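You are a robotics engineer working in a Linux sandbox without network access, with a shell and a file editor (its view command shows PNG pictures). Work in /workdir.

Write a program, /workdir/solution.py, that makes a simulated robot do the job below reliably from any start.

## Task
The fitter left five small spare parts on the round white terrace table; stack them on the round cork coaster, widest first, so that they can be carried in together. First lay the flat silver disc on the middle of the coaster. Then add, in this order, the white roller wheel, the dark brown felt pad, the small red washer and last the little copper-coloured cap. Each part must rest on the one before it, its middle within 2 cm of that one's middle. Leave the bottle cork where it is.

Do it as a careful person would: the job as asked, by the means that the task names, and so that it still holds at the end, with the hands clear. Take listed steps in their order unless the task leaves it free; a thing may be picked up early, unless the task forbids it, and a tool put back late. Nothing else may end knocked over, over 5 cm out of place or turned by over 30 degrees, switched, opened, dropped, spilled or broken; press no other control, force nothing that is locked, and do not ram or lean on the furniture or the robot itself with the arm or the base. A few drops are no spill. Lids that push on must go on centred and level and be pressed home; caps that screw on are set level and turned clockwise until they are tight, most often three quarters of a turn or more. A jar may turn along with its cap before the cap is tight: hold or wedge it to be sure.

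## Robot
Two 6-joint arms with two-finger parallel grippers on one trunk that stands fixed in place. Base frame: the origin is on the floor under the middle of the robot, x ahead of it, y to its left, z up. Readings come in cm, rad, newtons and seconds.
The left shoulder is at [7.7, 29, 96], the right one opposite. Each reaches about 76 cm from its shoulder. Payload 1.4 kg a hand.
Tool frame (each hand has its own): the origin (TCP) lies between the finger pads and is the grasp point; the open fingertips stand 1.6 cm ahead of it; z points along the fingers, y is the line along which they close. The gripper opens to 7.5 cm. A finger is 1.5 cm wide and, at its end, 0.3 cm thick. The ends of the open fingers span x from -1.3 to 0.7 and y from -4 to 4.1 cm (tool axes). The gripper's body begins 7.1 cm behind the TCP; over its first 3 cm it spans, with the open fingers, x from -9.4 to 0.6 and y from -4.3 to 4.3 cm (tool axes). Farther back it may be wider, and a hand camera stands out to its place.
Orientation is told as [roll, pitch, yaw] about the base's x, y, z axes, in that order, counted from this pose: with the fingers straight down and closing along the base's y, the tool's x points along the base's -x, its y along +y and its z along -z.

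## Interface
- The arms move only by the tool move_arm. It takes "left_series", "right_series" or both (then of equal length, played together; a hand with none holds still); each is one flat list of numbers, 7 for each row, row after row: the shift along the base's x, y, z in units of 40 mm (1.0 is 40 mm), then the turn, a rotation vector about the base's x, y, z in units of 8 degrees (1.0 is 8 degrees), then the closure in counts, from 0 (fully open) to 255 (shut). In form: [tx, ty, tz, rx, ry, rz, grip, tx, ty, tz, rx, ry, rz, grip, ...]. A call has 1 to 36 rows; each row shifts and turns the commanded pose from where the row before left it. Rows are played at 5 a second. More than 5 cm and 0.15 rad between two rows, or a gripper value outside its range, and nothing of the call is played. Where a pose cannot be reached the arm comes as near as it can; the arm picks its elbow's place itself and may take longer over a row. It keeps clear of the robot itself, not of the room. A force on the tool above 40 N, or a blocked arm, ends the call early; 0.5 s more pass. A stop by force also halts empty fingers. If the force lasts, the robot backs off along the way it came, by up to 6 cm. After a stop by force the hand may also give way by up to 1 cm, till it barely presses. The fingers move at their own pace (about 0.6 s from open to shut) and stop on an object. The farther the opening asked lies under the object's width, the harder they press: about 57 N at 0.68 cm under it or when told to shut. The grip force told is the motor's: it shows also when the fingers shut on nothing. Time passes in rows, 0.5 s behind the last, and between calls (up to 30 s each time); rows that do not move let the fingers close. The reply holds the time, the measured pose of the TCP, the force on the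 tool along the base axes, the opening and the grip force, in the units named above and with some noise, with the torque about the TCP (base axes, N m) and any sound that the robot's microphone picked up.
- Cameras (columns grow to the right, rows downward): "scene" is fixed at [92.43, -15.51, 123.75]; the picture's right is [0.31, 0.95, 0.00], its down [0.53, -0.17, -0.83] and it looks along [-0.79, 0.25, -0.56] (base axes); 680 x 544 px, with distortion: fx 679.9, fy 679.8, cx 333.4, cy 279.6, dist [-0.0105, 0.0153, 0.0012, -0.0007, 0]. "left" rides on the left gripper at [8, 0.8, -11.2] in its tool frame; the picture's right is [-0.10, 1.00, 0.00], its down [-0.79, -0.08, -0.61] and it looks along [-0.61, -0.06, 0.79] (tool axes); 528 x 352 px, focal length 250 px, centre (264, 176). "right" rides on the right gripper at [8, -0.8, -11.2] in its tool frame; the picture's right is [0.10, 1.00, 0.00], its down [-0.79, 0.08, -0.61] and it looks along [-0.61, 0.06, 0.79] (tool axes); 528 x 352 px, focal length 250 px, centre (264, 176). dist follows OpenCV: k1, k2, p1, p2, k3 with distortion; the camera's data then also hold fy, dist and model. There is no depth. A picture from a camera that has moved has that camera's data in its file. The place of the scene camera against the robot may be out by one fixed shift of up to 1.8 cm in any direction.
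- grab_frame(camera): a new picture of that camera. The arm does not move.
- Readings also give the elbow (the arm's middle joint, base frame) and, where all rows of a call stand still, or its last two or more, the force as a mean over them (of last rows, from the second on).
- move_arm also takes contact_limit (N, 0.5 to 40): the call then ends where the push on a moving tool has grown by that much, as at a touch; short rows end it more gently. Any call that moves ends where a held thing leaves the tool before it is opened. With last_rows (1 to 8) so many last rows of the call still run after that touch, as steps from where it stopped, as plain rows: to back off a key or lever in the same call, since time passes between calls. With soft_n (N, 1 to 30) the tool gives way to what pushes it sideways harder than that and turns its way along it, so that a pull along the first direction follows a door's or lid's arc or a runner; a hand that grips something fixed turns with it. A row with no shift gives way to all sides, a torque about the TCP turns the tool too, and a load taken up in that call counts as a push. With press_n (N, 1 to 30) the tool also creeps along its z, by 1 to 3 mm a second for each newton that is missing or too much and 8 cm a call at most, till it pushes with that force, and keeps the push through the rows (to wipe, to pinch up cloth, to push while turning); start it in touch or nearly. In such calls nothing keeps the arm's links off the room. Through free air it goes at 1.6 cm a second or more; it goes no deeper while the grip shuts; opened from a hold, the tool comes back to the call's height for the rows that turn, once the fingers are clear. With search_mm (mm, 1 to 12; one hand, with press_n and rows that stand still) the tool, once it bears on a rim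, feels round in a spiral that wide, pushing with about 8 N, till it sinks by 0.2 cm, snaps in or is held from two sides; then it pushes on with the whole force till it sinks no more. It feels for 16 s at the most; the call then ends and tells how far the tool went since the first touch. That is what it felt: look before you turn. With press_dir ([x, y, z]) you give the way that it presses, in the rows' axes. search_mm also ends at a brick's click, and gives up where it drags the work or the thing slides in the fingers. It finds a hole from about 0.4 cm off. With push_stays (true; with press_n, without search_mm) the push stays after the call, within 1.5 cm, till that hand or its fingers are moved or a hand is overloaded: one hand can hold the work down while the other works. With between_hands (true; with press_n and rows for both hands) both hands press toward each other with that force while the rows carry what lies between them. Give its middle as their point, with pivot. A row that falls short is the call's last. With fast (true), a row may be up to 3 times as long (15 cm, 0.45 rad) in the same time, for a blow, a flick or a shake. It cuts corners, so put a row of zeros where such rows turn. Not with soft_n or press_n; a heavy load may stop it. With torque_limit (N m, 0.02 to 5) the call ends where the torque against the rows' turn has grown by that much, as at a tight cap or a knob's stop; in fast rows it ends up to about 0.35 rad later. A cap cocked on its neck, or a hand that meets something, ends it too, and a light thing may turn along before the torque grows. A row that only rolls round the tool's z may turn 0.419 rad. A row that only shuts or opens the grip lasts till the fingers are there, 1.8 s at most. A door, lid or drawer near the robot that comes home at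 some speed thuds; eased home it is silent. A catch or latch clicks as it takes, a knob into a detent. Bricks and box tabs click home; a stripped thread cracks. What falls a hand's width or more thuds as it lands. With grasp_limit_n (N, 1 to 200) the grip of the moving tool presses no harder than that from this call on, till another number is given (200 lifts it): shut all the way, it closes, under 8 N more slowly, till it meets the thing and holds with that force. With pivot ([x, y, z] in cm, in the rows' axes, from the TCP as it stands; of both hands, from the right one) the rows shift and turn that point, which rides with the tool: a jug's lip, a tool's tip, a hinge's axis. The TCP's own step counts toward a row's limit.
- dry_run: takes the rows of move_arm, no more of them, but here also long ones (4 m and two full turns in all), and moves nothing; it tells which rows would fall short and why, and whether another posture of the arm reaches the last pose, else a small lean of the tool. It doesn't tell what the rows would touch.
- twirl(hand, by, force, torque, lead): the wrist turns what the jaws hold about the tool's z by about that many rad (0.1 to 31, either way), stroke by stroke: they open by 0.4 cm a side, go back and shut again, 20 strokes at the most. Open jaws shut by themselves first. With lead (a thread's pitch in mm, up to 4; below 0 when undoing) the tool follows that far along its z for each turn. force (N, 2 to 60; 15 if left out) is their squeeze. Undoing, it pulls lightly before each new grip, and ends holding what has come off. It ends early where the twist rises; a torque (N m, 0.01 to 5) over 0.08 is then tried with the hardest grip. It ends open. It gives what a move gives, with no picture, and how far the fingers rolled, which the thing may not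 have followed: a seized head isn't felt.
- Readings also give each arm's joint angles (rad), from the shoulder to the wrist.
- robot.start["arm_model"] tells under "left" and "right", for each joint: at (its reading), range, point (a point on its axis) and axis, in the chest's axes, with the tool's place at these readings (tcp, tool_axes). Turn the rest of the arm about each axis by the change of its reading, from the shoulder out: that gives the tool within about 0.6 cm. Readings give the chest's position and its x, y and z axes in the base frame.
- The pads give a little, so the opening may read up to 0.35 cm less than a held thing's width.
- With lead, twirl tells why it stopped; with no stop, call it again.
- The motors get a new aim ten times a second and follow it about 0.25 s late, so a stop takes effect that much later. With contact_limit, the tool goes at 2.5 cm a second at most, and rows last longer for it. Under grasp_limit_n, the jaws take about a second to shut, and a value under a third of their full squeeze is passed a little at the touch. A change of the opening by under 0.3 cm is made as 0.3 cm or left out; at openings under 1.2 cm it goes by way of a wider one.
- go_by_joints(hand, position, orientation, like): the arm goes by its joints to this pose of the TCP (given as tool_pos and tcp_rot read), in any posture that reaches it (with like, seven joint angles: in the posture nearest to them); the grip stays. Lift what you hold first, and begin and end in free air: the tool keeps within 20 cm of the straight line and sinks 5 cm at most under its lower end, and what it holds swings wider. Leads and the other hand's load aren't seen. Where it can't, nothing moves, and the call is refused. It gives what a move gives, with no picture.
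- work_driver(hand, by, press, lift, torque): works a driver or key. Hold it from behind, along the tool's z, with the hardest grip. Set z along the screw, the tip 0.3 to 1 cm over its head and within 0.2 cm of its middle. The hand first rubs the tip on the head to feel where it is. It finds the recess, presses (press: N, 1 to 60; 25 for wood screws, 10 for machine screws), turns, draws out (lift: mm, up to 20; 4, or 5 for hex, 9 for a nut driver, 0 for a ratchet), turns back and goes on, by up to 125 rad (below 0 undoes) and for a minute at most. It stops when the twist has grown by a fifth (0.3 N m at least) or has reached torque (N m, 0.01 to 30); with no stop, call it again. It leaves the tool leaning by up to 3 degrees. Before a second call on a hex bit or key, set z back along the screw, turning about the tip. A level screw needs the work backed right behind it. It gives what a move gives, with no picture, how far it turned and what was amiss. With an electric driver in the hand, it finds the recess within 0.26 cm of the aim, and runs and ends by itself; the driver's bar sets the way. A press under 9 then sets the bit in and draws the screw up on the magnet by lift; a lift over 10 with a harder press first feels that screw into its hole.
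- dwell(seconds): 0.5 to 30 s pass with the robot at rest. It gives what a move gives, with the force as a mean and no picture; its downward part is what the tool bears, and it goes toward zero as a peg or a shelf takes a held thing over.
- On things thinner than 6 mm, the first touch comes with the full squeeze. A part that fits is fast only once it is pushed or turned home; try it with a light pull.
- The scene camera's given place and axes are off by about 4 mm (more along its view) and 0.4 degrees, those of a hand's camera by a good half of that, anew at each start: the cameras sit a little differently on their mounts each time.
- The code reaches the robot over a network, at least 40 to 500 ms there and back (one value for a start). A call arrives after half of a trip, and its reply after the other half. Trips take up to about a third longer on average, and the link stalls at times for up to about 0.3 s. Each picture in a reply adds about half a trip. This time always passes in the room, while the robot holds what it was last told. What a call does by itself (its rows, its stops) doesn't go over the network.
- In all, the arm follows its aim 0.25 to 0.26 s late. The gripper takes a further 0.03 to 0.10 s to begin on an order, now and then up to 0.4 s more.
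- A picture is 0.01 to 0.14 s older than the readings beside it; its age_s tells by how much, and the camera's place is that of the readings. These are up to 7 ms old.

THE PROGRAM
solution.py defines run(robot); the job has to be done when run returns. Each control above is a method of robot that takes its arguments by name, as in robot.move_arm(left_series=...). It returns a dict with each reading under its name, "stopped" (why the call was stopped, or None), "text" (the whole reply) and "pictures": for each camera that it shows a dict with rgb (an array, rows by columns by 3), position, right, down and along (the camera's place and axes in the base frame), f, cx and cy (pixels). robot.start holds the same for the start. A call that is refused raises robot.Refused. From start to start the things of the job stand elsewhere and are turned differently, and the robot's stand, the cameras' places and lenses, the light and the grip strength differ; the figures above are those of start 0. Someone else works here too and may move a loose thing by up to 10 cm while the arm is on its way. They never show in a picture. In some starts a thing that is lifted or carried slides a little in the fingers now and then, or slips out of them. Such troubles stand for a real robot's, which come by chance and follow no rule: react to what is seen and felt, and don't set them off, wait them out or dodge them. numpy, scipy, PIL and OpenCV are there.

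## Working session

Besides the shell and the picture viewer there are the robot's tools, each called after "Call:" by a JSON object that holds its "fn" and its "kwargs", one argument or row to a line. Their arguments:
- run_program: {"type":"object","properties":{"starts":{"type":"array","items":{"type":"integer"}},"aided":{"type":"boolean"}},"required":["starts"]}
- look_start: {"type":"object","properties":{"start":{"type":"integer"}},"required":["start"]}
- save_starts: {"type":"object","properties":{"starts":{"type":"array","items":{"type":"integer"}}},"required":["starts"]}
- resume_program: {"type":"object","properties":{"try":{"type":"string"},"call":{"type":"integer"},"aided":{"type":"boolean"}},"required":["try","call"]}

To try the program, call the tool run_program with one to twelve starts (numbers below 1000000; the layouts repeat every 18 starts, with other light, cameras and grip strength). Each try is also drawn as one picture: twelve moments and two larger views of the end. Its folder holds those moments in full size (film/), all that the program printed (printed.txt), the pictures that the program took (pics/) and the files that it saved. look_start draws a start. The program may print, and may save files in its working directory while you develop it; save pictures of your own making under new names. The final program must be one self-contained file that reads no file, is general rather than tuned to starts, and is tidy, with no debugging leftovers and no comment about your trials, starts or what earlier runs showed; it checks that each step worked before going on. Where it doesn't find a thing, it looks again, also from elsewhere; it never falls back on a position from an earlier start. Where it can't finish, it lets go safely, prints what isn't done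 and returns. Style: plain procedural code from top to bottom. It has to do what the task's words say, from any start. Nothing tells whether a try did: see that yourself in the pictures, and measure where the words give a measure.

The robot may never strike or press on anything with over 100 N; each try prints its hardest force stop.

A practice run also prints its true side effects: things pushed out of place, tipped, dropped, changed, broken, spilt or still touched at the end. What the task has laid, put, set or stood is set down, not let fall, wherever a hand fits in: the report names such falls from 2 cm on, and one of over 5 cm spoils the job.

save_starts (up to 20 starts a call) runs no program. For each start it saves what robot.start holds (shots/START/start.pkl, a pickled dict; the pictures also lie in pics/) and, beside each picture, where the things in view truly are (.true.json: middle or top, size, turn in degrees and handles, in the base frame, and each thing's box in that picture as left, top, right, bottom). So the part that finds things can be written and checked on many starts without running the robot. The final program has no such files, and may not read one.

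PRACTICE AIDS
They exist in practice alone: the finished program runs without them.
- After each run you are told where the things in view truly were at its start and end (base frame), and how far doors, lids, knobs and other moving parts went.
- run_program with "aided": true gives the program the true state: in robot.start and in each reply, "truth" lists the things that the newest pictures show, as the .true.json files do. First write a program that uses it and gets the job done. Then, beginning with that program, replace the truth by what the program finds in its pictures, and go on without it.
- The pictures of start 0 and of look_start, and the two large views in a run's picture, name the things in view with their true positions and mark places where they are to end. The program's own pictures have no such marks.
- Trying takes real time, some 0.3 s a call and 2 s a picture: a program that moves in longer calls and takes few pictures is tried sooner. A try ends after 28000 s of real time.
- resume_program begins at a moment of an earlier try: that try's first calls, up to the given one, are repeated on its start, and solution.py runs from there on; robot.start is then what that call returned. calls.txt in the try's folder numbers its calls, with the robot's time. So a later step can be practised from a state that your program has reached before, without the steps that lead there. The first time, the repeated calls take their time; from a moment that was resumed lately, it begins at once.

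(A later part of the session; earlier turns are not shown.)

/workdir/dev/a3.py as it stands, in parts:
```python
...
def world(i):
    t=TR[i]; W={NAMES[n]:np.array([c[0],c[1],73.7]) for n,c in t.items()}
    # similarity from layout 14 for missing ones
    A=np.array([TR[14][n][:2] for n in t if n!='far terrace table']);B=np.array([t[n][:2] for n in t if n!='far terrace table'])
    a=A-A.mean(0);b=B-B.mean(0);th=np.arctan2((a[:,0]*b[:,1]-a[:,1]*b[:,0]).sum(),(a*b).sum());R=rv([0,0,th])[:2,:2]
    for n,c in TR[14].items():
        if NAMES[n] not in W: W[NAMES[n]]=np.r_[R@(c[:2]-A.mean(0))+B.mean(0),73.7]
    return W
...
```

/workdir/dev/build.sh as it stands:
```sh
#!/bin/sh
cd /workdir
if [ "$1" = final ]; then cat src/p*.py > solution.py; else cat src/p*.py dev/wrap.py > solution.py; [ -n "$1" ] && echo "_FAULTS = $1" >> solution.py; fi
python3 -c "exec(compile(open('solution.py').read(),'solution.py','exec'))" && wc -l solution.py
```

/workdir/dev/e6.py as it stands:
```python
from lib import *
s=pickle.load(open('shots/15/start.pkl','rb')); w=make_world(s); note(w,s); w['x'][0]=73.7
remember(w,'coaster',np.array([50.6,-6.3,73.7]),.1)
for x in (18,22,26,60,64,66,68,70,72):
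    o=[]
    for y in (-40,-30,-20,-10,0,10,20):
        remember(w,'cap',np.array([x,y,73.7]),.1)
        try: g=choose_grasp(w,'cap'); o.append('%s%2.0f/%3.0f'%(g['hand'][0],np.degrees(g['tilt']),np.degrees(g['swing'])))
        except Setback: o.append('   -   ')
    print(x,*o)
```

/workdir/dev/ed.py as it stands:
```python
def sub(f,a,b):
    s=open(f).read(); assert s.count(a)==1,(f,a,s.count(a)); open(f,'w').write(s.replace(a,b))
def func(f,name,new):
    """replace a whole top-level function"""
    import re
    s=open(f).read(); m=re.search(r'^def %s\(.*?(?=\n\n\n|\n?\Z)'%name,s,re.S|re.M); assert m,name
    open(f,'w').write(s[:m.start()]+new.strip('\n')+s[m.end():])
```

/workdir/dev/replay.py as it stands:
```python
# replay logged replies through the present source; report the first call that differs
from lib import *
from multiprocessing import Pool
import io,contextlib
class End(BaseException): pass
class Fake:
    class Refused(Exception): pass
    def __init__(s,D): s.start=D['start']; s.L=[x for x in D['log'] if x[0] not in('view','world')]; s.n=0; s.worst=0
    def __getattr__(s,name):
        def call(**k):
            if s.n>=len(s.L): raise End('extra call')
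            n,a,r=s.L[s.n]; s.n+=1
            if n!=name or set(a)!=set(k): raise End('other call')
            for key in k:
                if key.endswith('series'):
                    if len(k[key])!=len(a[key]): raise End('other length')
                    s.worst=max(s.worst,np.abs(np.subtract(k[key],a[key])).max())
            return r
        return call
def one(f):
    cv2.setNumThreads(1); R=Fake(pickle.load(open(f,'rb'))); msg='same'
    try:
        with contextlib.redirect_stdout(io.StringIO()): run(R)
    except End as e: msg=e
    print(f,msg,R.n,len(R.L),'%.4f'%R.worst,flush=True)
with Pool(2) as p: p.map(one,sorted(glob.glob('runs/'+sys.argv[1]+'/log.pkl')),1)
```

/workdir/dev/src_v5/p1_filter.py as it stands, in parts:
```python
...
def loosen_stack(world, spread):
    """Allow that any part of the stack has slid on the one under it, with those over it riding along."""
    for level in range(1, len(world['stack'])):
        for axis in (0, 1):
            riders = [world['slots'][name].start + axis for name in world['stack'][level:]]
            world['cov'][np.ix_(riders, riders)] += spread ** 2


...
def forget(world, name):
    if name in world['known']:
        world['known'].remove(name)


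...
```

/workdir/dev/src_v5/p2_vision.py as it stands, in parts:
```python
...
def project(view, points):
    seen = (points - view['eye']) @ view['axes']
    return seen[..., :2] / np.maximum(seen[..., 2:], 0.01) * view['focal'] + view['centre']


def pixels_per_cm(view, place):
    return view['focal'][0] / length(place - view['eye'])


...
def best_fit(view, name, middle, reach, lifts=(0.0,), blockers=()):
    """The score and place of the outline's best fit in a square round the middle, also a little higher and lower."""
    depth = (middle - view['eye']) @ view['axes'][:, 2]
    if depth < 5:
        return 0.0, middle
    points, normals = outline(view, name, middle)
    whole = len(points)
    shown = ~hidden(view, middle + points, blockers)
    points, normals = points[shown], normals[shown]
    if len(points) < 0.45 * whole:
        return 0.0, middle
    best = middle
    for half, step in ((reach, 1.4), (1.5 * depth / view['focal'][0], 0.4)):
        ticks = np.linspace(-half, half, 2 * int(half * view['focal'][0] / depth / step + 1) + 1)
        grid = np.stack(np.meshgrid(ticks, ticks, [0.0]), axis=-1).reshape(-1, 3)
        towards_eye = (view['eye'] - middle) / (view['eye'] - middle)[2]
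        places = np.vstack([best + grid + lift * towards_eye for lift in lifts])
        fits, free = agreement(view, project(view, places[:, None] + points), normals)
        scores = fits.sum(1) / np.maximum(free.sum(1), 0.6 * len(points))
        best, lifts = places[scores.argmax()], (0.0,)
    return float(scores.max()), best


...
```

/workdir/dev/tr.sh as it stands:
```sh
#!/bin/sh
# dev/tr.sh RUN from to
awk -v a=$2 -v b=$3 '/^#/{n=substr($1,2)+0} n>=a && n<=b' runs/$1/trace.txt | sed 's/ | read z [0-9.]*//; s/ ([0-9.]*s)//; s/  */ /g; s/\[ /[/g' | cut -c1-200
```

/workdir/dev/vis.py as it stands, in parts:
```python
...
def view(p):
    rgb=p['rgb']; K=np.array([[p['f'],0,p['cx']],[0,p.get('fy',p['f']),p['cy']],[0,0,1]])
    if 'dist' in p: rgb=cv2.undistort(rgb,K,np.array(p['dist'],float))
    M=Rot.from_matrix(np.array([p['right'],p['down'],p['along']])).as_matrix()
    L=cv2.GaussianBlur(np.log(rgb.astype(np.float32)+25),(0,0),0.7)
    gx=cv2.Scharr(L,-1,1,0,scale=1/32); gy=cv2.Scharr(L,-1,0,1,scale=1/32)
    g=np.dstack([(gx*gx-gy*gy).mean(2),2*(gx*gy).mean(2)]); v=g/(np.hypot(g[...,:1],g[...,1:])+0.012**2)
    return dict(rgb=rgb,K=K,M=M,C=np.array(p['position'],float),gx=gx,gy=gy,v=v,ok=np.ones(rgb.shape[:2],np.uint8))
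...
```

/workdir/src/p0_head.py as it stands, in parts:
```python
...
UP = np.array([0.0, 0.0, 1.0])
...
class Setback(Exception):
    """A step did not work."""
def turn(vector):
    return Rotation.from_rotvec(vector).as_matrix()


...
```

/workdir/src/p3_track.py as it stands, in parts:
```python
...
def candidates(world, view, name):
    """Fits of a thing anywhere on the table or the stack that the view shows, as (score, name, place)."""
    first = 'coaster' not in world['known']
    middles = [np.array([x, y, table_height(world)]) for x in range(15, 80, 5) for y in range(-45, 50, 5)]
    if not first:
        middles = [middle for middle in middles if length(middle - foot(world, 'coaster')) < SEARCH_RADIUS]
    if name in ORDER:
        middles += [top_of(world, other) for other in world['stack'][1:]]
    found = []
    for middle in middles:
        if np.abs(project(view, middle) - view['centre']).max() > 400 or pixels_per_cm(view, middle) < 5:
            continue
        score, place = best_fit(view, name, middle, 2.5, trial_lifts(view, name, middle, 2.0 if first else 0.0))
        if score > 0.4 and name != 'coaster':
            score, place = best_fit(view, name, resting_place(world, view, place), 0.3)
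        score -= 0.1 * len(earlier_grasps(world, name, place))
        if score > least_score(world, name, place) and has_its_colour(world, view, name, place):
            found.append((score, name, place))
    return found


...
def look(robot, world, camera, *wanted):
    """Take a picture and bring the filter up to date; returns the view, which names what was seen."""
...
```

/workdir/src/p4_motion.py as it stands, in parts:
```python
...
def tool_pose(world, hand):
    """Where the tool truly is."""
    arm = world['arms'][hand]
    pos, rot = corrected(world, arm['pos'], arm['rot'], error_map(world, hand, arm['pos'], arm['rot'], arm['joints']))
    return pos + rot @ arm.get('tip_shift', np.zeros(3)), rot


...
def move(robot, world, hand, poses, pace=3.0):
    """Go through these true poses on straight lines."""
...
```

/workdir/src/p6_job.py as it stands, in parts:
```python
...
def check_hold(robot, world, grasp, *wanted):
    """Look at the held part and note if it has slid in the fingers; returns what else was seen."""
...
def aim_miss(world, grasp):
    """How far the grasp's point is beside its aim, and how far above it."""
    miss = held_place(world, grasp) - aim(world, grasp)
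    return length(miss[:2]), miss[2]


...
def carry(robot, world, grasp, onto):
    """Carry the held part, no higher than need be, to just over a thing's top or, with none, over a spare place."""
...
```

```bash
cd /workdir && for s in 31 19 34; do grep -E -B1 "^(==|Setback)" runs/019_start$s/trace.txt | grep -E "^(==|Setback)|look" | sed 's/  */ /g; s/tip_shift.*//' | cut -c1-160; echo; done
```

```text
#3 look scene z 72.23 coaster 0.99 pad 0.98 disc 0.97 washer 0.90 cap 0.85 cork 0.84 roller 0.77 (4.4s)
== disc: left tilt 0 swing 0 at [38.89 24.48 72.23] level 0.00 
#7 look left z 73.15 coaster 0.98 pad 0.96 disc 0.82 washer 0.79 cork 0.91 roller 0.64 | h 13.90 roll 0.1 miss [ 6.31 0.86 -13.94] (0.1s)
== disc: left tilt 0 swing 0 at [38.08 25.04 73.15] level 0.00 
== roller: left tilt 6 swing 0 at [36.24 -4.97 73.42] level 0.01 
== pad: left tilt 0 swing 0 at [27.65 21.91 73.62] level -0.00 
== washer: left tilt 0 swing 0 at [27.06 1.96 73.71] level 0.02 
#91 look left z 73.69 coaster 0.98 washer 0.94 cap 0.83 disc 0.92 pad 0.96 | h 2.89 roll 0.3 miss [-4.92 2.36 -2.9 ] (0.7s)
Setback: the washer has moved
== washer: left tilt 0 swing 0 at [26.3 7.01 73.69] level 0.00 
== cap: left tilt 9 swing 0 at [48.83 7.29 73.72] level -0.01 

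#3 look scene z 73.01 coaster 0.99 pad 0.98 cork 0.94 disc 0.92 cap 0.91 roller 0.82 washer 0.78 (8.4s)
== disc: right tilt -15 swing -60 at [36.81 -0.38 73.01] level 0.00 
#7 look right z 73.54 coaster 0.71 pad 0.97 cork 0.65 disc 0.81 cap 0.91 | h 14.41 roll -0.3 miss [ 5.74 0.2 -14.44] (0.1s)
== disc: right tilt -15 swing -60 at [37.18 -0.05 73.54] level 0.00 
== roller: right tilt -15 swing 0 at [ 34.6 -29.84 73.8 ] level 0.01 
== pad: right tilt -15 swing 0 at [27.11 -2.76 73.81] level 0.00 
== washer: right tilt -15 swing 0 at [ 25.71 -22.77 73.85] level -0.00 
== cap: right tilt -15 swing -60 at [ 47.74 -18.21 73.83] level -0.01 
#137 look scene z 73.91 coaster 0.71 cork 0.94 disc 0.76 pad 0.87 -washer 0.56 (0.1s)
Setback: the washer is not where it was
#155 look scene z 73.90 coaster 0.99 cork 0.93 disc 0.92 pad 0.97 cap 0.88 washer 0.74 (0.6s)
== washer: right tilt -15 swing 0 at [ 36.57 -15.16 76.28] level 2.38 
== cap: right tilt -15 swing 0 at [ 29.52 -18.56 73.86] level -0.05 

#3 look scene z 72.76 coaster 0.98 pad 0.99 washer 0.96 disc 0.96 cork 0.90 roller 0.85 cap 0.85 (6.1s)
== disc: left tilt -15 swing 0 at [35.88 29.16 72.76] level -0.00 
#7 look left z 73.60 coaster 0.98 pad 0.97 washer 0.84 disc 0.82 cork 0.90 roller 0.62 | h 14.24 roll -1.1 miss [ 4.89 0.7 -14.28] (0.1s)
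== disc: left tilt -15 swing 0 at [36.22 29.09 73.6 ] level 0.00 
== roller: left tilt -15 swing -60 at [37.64 -0.97 73.95] level 0.00 
== pad: left tilt -15 swing 0 at [26.78 24.82 74.07] level -0.00 
== washer: left tilt -15 swing 0 at [27.99 4.95 74.04] level 0.03 
== cap: left tilt -15 swing -80 at [49.25 12.22 73.98] level -0.01 
```

```bash
cd /workdir && dev/tr.sh 019_start19 130 137 | grep look; dev/tr.sh 019_start19 170 186 | grep look; python3 dev/zoom.py washer 019_start19:134,136,137,155,172,173,174,175,176
```

```text
#132 look right z 73.92 cork 0.59 | h 1.86 roll 0.3 miss [-10.24 -5.46 1.37] held 0.62 [-0.05 0.04 0. ] near 0.62
#134 look right z 73.91 coaster 0.96 disc 0.97 pad 0.97 | h 4.85 roll 0.3 miss [0.13 0.05 -1.59] held 0.73 [0. 0.08 0. ] near 0.73
#136 look right z 73.90 coaster 0.96 disc 0.97 | h 6.07 roll 0.3 miss [-0.03 -0.02 -2.84] held 0.73 [-0.02 0. 0. ] near 0.73
#137 look scene z 73.91 coaster 0.71 cork 0.94 disc 0.76 pad 0.87 -washer 0.56
#172 look right z 73.88 | h 1.83 roll -0.1 miss [8.01 0.01 1.39] held 0.68 [0. 0.06 0. ] near 0.68
#174 look right z 73.88 coaster 0.96 disc 0.95 pad 0.95 washer 0.80 | h 5.02 roll -0.1 miss [-0.37 -0.06 -1.82] held 0.73 [-0.05 0.05 0. ] near 0.73
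#177 look right z 73.88 coaster 0.97 disc 0.95 pad 0.97 | h 3.62 roll -0.1 miss [-0.1 -0.07 -0.41] held 0.71 [0.04 -0.04 0. ] near 0.71
#180 look right z 73.89 coaster 0.97 disc 0.97 pad 0.96 | h 3.33 roll -0.1 miss [-0.06 0.12 -0.11] held 0.70 [0. -0.02 0. ] near 0.70
#184 look right z 73.88 coaster 0.97 disc 0.95 pad 0.98 cap 0.73 | h 5.89 roll -0.2 miss [0.21 -0.01 -2.67]
#186 look scene z 73.88 coaster 0.99 cork 0.93 disc 0.93 pad 0.96 -cap 0.64
```

View /workdir/pics/m.png

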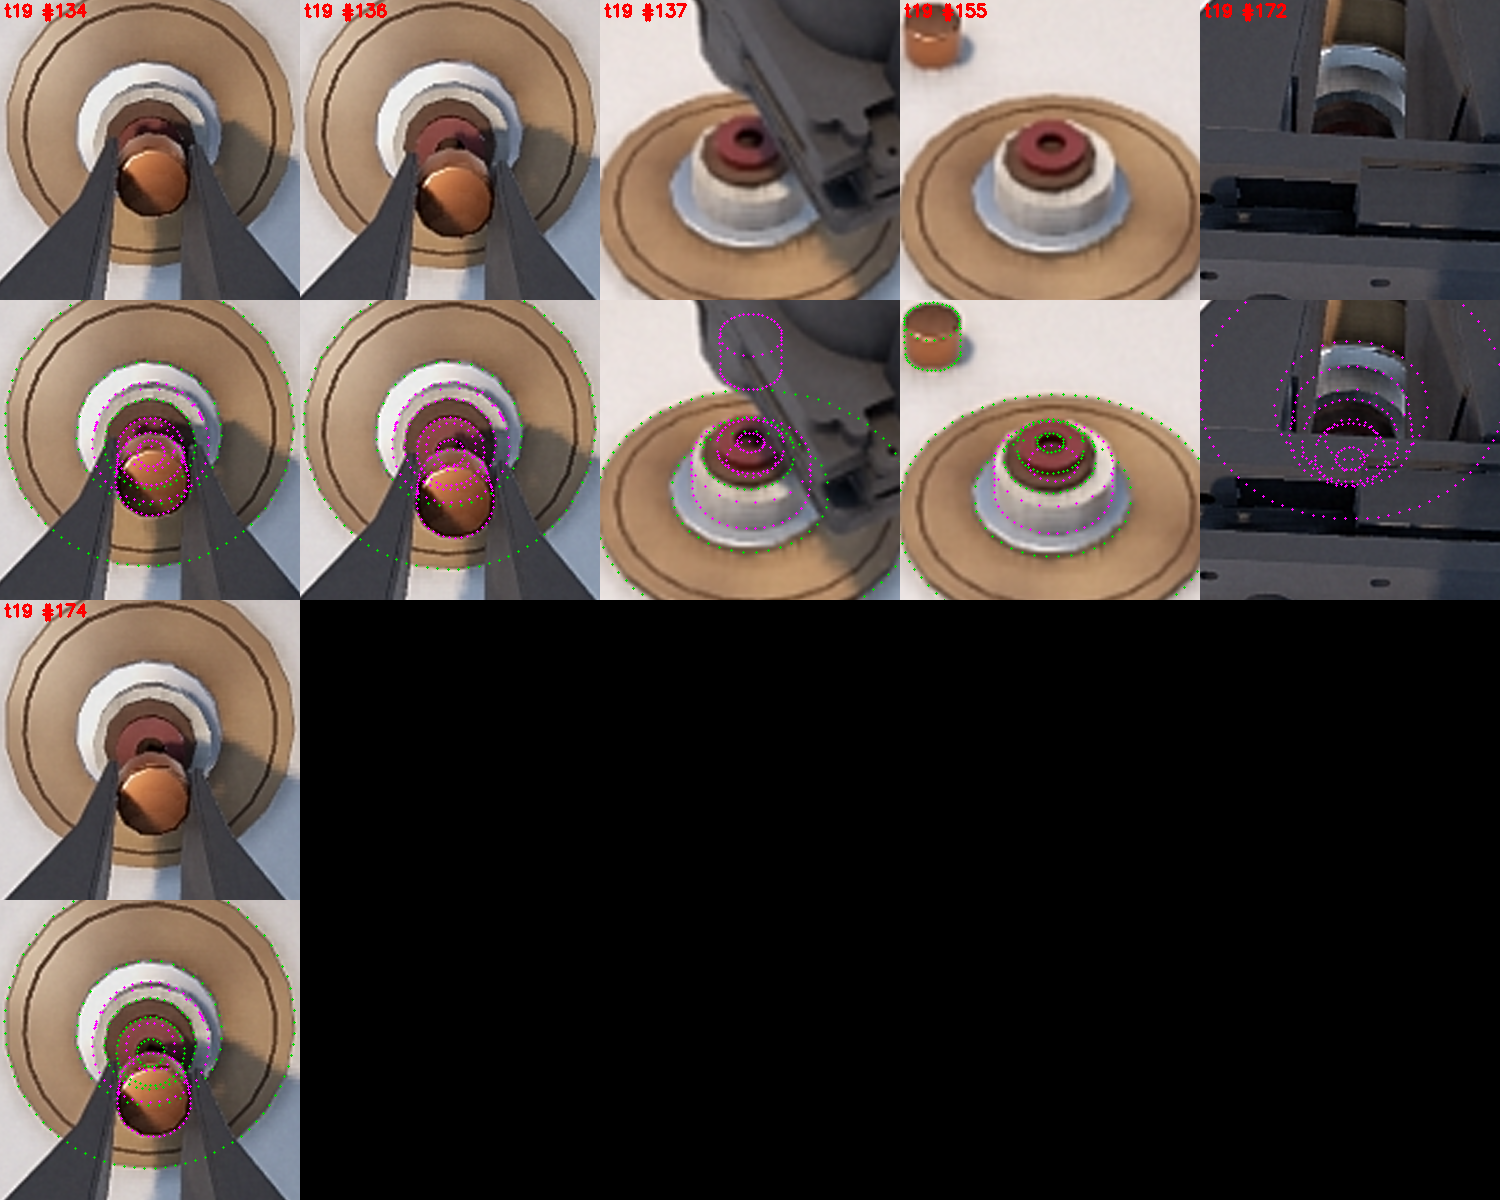

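```bash
cd /workdir && cat > /tmp/ed1.py <<'E'
import sys; sys.path.insert(0,'dev')
from ed import *
func('src/p6_job.py','bring_over_stack','''
def look_past_part(robot, world, grasp):
    """Take the held part up and forward, out of its camera's sight of the stack; returns what is seen then."""
    pos, rot = tool_pose(world, grasp['hand'])
    move(robot, world, grasp['hand'], [(pos + turn(grasp['heading'] * UP) @ [1.2, 0, 1.2], rot)], pace=1.0)
    loosen_stack(world, 0.25)
    return check_hold(robot, world, grasp, 'coaster') | look(robot, world, 'scene', 'coaster')['seen']


def bring_over_stack(robot, world, grasp):
    """Carry the held part over the stack, whose top has to be seen there; one that is gone counts as not stacked."""
    below = world['stack'][-1]
    for _ in range(3):
        carry(robot, world, grasp, below)
        if below not in check_hold(robot, world, grasp, 'coaster') and below not in look_past_part(robot, world, grasp):
            break
        if aim_miss(world, grasp)[0] < 2.5:
            return
    forget(world, below)
    if below != 'coaster':
        world['stack'].pop()
    raise Setback(f'the {below} is not where it was')
''')
E
python3 /tmp/ed1.py && dev/build.sh 0.5
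```

```text
1265 solution.py
```

Call:
{"fn": "run_program", "kwargs": {
  "starts": [28,29,32,33,35,36],
  "aided": true
}}

```text
start 28: the program ran to its end; ended at 253 s after 173 calls; force stops 0; side effects: none; picture: runs/020_start28/film.png
truly, at the start (base frame, cm): shower screen middle [48.6, 16.5, 73.9], turned 175.0 degrees; cork coaster middle [47.4, 1.6, 73.9], turned 175.0 degrees; door roller middle [44.1, -13.2, 74.3], turned 175.0 degrees; felt pad middle [38.4, 14.4, 73.9], turned 175.0 degrees; tap washer middle [35.7, -5.5, 73.9], turned 175.0 degrees; pipe cap middle [58.1, -2.3, 74.4], turned 175.0 degrees; cork middle [63.3, 12.3, 75.7], turned 175.0 degrees
truly, at the end (base frame, cm): shower screen middle [47.3, 1.5, 74.3], turned 156.0 degrees; cork coaster middle [47.4, 1.6, 73.9], turned 175.0 degrees; door roller middle [47.6, 1.8, 75.1], turned -163.0 degrees; felt pad middle [47.7, 1.8, 75.9], turned 167.0 degrees; tap washer middle [47.5, 1.6, 76.2], turned -171.0 degrees; pipe cap middle [47.4, 1.7, 77.1], turned -175.0 degrees
FAULT #110 washer at 3.6 from the stack
Setback: the washer has slipped out
All five parts are stacked on the coaster.
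['** stacked disc [0.07 0.02 0.06] roller [ 0.05  0.24 -0.01] pad [ 0.15 -0.16 -0.03] washer [-0.21 -0.1   0.01] cap [-0.01  0.05 -0.  ]']

start 29: the program ran to its end; ended at 465 s after 267 calls; force stops 0; side effects: pipe cap tipped; picture: runs/020_start29/film.png
truly, at the start (base frame, cm): shower screen middle [50.6, 13.6, 73.9], turned 177.0 degrees; cork coaster middle [49.7, -1.4, 73.9], turned 177.0 degrees; door roller middle [46.9, -16.3, 74.3], turned 177.0 degrees; felt pad middle [40.4, 11.2, 73.9], turned 177.0 degrees; tap washer middle [38.3, -8.8, 73.9], turned 177.0 degrees; pipe cap middle [60.5, -5.0, 74.4], turned 177.0 degrees; far terrace table middle [62.7, -2.2, 36.6], turned 177.0 degrees; cork middle [65.4, 9.7, 75.7], turned 177.0 degrees
truly, at the end (base frame, cm): shower screen middle [49.7, -1.6, 74.3], turned 161.0 degrees; cork coaster middle [49.7, -1.4, 73.9], turned 177.0 degrees; door roller middle [49.9, -1.5, 75.1], turned -169.0 degrees; felt pad middle [49.1, -1.2, 75.9], turned 178.0 degrees; tap washer middle [49.3, -1.3, 76.3], turned -152.0 degrees; pipe cap middle [49.1, -1.2, 77.4], turned -55.0 degrees
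FAULT #77 pad at 5.7 from the stack
#78 SLID? pad 0.25 [0.16 0.82 0.  ] near 0.15
Setback: the pad has slipped out
FAULT #157 cap at 0.6 from the stack
Setback: the cap has slipped out
Setback: the cap is not where it was
Setback: the cap is not to be seen
Setback: the cap is not where it was
Setback: the cap is not to be seen
All five parts are stacked on the coaster.
['** stacked disc [ 0.13 -0.13  0.13] roller [-0.21  0.29 -0.02] pad [-0.41  0.02 -0.04] washer [ 0.13 -0.08  0.1 ] cap [-0.03  0.24  0.  ]']

start 32: the program ran to its end; ended at 230 s after 150 calls; force stops 0; side effects: none; picture: runs/020_start32/film.png
truly, at the start (base frame, cm): shower screen middle [43.3, 14.8, 73.9], turned 179.0 degrees; cork coaster middle [43.2, -0.2, 73.9], turned 179.0 degrees; door roller middle [41.0, -15.2, 74.3], turned 179.0 degrees; felt pad middle [33.3, 11.9, 73.9], turned 179.0 degrees; tap washer middle [32.1, -8.1, 73.9], turned 179.0 degrees; pipe cap middle [54.1, -3.3, 74.4], turned 179.0 degrees; cork middle [58.3, 11.6, 75.7], turned 179.0 degrees; far terrace table middle [56.2, -0.3, 36.6], turned 179.0 degrees
truly, at the end (base frame, cm): shower screen middle [43.1, -0.1, 74.3], turned 162.0 degrees; cork coaster middle [43.2, -0.1, 73.9], turned 179.0 degrees; door roller middle [43.9, 0.2, 75.1], turned -165.0 degrees; felt pad middle [43.6, 0.3, 75.9], turned 174.0 degrees; tap washer middle [43.7, 0.3, 76.2], turned -159.0 degrees; pipe cap middle [43.7, 0.5, 77.1], turned -170.0 degrees
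Setback: the disc is not where it was
FAULT #58 roller at 0.0 from the stack
Setback: the roller has slipped out
All five parts are stacked on the coaster.
['** stacked disc [0.05 0.08 0.08] roller [ 0.69  0.24 -0.01] pad [-0.27  0.14 -0.03] washer [ 0.12 -0.05  0.04] cap [-0.06  0.24 -0.  ]']

start 33: the program ran to its end; ended at 306 s after 233 calls; force stops 0; side effects: none; picture: runs/020_start33/film.png
truly, at the start (base frame, cm): shower screen middle [49.9, 8.7, 73.9], turned -177.0 degrees; cork coaster middle [50.6, -6.3, 73.9], turned -177.0 degrees; door roller middle [49.3, -21.4, 74.3], turned -177.0 degrees; felt pad middle [40.1, 5.2, 73.9], turned -177.0 degrees; tap washer middle [40.0, -14.8, 73.9], turned -177.0 degrees; pipe cap middle [61.7, -8.8, 74.4], turned -177.0 degrees; cork middle [65.0, 6.4, 75.7], turned -177.0 degrees; far terrace table middle [63.6, -5.7, 36.6], turned -177.0 degrees
truly, at the end (base frame, cm): shower screen middle [50.8, -6.5, 74.3], turned 170.0 degrees; cork coaster middle [50.8, -6.5, 73.9], turned -177.0 degrees; door roller middle [50.8, -5.9, 75.1], turned -160.0 degrees; felt pad middle [50.8, -6.4, 75.9], turned 162.0 degrees; tap washer middle [51.0, -6.6, 76.2], turned -151.0 degrees; pipe cap middle [50.8, -6.6, 77.1], turned -170.0 degrees
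FAULT #80 pad at 0.5 from the stack
Setback: the pad has slipped out
FAULT #129 washer at 2.2 from the stack
Setback: the washer has slipped out
Setback: the washer has moved
Setback: the washer is not where it was
All five parts are stacked on the coaster.
['** stacked disc [0.08 0.06 0.09] roller [-0.02  0.35  0.  ] pad [-0.07 -0.29 -0.05] washer [ 0.18 -0.21  0.02] cap [-0.17 -0.08 -0.01]']

start 35: the program ran to its end; ended at 302 s after 195 calls; force stops 0; side effects: none; picture: runs/020_start35/film.png
truly, at the start (base frame, cm): shower screen middle [44.4, 13.4, 73.9], turned -175.0 degrees; cork coaster middle [45.7, -1.5, 73.9], turned -175.0 degrees; door roller middle [45.0, -16.7, 74.3], turned -175.0 degrees; felt pad middle [34.7, 9.5, 73.9], turned -175.0 degrees; tap washer middle [35.5, -10.5, 73.9], turned -175.0 degrees; pipe cap middle [56.9, -3.6, 74.4], turned -175.0 degrees; cork middle [59.6, 11.7, 75.7], turned -175.0 degrees; far terrace table middle [58.7, -0.4, 36.6], turned -175.0 degrees
truly, at the end (base frame, cm): shower screen middle [45.9, -1.6, 74.3], turned 171.0 degrees; cork coaster middle [45.7, -1.5, 73.9], turned -175.0 degrees; door roller middle [46.0, -1.4, 75.1], turned -159.0 degrees; felt pad middle [46.1, -1.5, 75.9], turned 167.0 degrees; tap washer middle [46.0, -1.4, 76.2], turned -166.0 degrees; pipe cap middle [46.1, -1.3, 77.1], turned -167.0 degrees
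FAULT #22 disc at 0.5 from the stack
Setback: the disc has slipped out
FAULT #132 washer at 4.4 from the stack
Setback: the washer has slipped out
All five parts are stacked on the coaster.
['** stacked disc [0.24 0.02 0.05] roller [0.02 0.15 0.02] pad [ 0.03 -0.13 -0.03] washer [-0.06  0.1   0.03] cap [ 0.07  0.03 -0.  ]']

start 36: the program ran to its end; ended at 286 s after 197 calls; force stops 0; side effects: none; picture: runs/020_start36/film.png
truly, at the start (base frame, cm): shower screen middle [46.2, 16.9, 73.9], turned 175.0 degrees; cork coaster middle [45.0, 1.9, 73.9], turned 175.0 degrees; door roller middle [41.9, -12.9, 74.3], turned 175.0 degrees; felt pad middle [36.0, 14.7, 73.9], turned 175.0 degrees; tap washer middle [33.4, -5.2, 73.9], turned 175.0 degrees; pipe cap middle [55.8, -1.9, 74.4], turned 175.0 degrees
truly, at the end (base frame, cm): shower screen middle [44.8, 2.1, 74.3], turned 157.0 degrees; cork coaster middle [45.0, 2.0, 73.9], turned 175.0 degrees; door roller middle [45.0, 2.1, 75.1], turned -169.0 degrees; felt pad middle [44.9, 2.2, 75.9], turned 167.0 degrees; tap washer middle [44.8, 2.2, 76.2], turned -172.0 degrees; pipe cap middle [44.9, 2.2, 77.1], turned -175.0 degrees
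FAULT #50 roller at 0.5 from the stack
Setback: the roller has slipped out
FAULT #128 washer at 4.3 from the stack
Setback: the washer has slipped out
All five parts are stacked on the coaster.
['** stacked disc [-0.05  0.13  0.06] roller [0.01 0.07 0.02] pad [-0.11 -0.09 -0.05] washer [-0.17 -0.1   0.02] cap [ 0.16  0.12 -0.  ]']
```

```bash
cd /workdir && python3 dev/e6.py; dev/tr.sh 020_start29 155 270 | grep -E "cap [01]|Setback|==" | cut -c1-150; python3 dev/zoom.py cap 020_start29:$(dev/tr.sh 020_start29 158 270 | grep -E "look.* cap [01]" | awk '{print substr($1,2)}' | tail -5 | paste -sd,)
```

```text
18 r 6/ 30 r 6/  0 l42/-80 r 6/-45 r 6/-60 r39/ 80 r42/ 80
22 r 6/-30 l42/-45 l30/-60 l30/-60 r15/ 80 r15/ 80 r21/ 60
26 r12/-15 r15/ 45 r12/ 15 r15/  0 r15/  0 r15/  0 r21/  0
60 r24/  0 r21/  0 r24/  0 r30/  0 r36/  0 l30/  0 l30/  0
64 r33/  0 r30/  0 r33/  0 r36/  0 r42/  0 l36/  0 l33/  0
66 r36/  0 r33/  0 r36/  0 r39/  0 r45/  0 l39/  0 l36/  0
68 r39/  0 r36/  0 r39/  0 r42/  0 l51/  0 l42/  0 l39/  0
70 r42/  0 r42/  0 r42/  0 r45/  0    -    l45/  0 l42/  0
72 r45/  0 r45/  0 r45/  0 r51/  0    -    l51/  0 l45/  0
Setback: the cap has slipped out
#169 look right z 73.36 coaster 0.95 disc 0.80 washer 0.70 cap 0.63 | h 13.69 roll 0.2 miss [20.22 25.43 -13.47]
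== cap: right tilt 30 swing -15 at [54.95 -1.91 73.36] level -0.00 tip_shift [-0.18 0.31 -0.23]
#171 look right z 73.37 coaster 0.59 cork 0.60 cap 0.60 | h 7.23 roll 0.6 miss [0.06 0.14 -6.93]
#173 look right z 73.38 coaster 0.92 washer 0.84 -cap 0.49 | h 2.40 roll -0.2 miss [-0.27 -0.19 -2.1 ]
Setback: the cap is not where it was
Setback: the cap is not to be seen
#202 look right z 73.38 coaster 0.94 disc 0.83 cap 0.60 | h 13.98 roll 0.3 miss [21.04 25.23 -13.65]
== cap: right tilt 30 swing -15 at [55.02 -1.81 73.38] level -0.00 tip_shift [-0.18 0.31 -0.23]
#204 look right z 73.37 cork 0.61 cap 0.61 | h 7.19 roll 0.2 miss [-0.49 -0. -6.89]
#206 look right z 73.36 coaster 0.93 washer 0.86 -cap 0.48 | h 2.54 roll -0.0 miss [-0.05 -0.15 -2.23]
Setback: the cap is not where it was
Setback: the cap is not to be seen
#235 look right z 73.39 coaster 0.94 disc 0.84 washer 0.67 cap 0.62 | h 13.66 roll 0.1 miss [21.08 24.98 -13.32]
== cap: right tilt 30 swing -30 at [54.89 -1.9 73.39] level -0.00 tip_shift [-0.19 0.32 -0.21]
#237 look right z 73.41 cork 0.90 cap 0.83 | h 7.48 roll 0.5 miss [-0.14 -0.18 -7.17]
#239 look right z 73.36 coaster 0.85 cork 0.90 washer 0.90 cap 0.68 | h 2.17 roll 0.2 miss [-0.12 0.03 -1.85]
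#242 look right z 73.36 coaster 0.93 cork 0.90 disc 0.89 washer 0.86 cap 0.64 | h 0.93 roll 0.3 miss [-0.17 0. -0.61]
#245 look right z 73.35 coaster 0.92 cork 0.71 disc 0.85 washer 0.82 cap 0.57 | h 0.07 roll -0.4 miss [0.11 -0.02 0.26]
#247 look right z 73.36 coaster 0.94 cork 0.74 disc 0.82 washer 0.83 cap 0.62 | h 0.16 roll -0.3 miss [0.07 -0.05 0.18]
#265 look right z 73.38 coaster 0.97 cork 0.87 disc 0.89 cap 0.71 | h 5.56 roll -0.0 miss [0.15 0.13 -2.52]
#267 look scene z 73.38 coaster 0.98 cork 0.94 disc 0.93 -cap 0.61
```

View /workdir/pics/m.png

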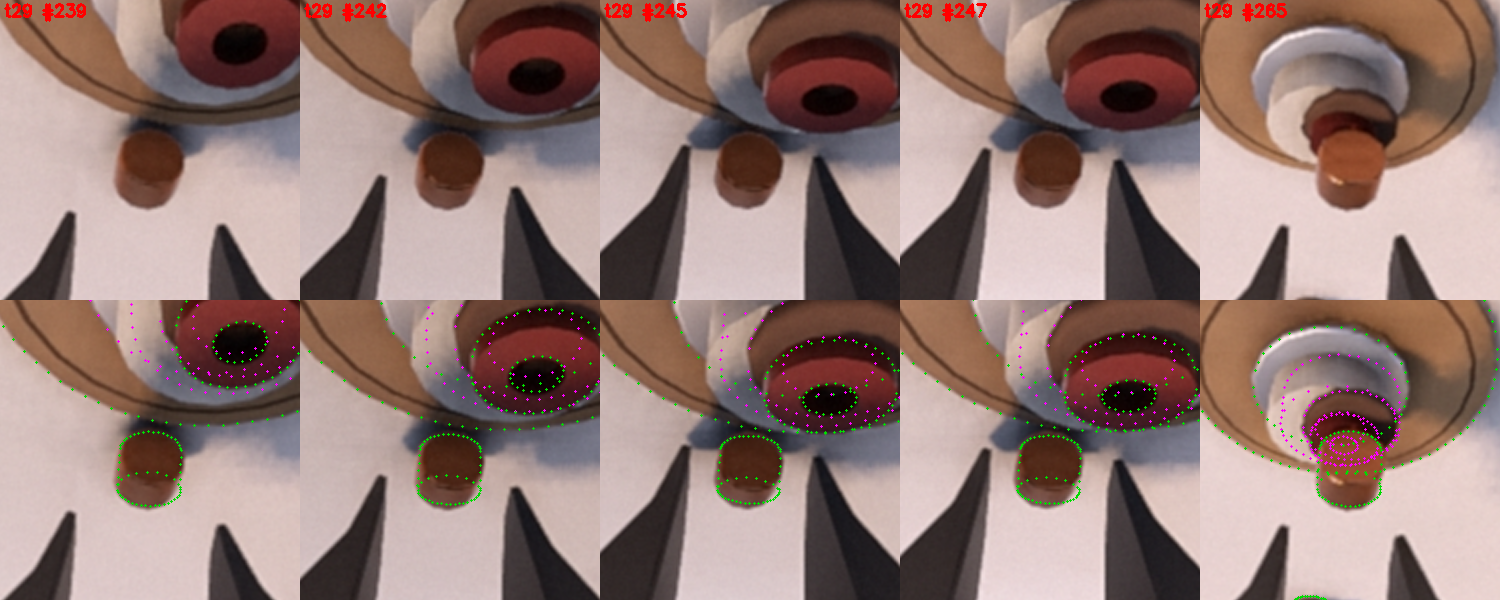

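```bash
cd /workdir && cat > /tmp/ed1.py <<'E'
import sys; sys.path.insert(0,'dev')
from ed import *
sub('src/p2_vision.py','''    if depth < 5:
''','''    if depth < 5 or np.abs(project(view, middle) - view['centre']).max() > 400:
''')
sub('src/p3_track.py','''        if np.abs(project(view, middle) - view['centre']).max() > 400 or pixels_per_cm(view, middle) < 5:
''','''        if pixels_per_cm(view, middle) < 5:
''')
E
python3 /tmp/ed1.py && python3 dev/replay.py '019_start31' && dev/build.sh && cp -r src dev/src_v6 && df -h /workdir | tail -1
```

```text
runs/019_start31/log.pkl same 147 147 0.0000
1264 solution.py
/dev/vda        252G  6.5G   75G   8% /
```

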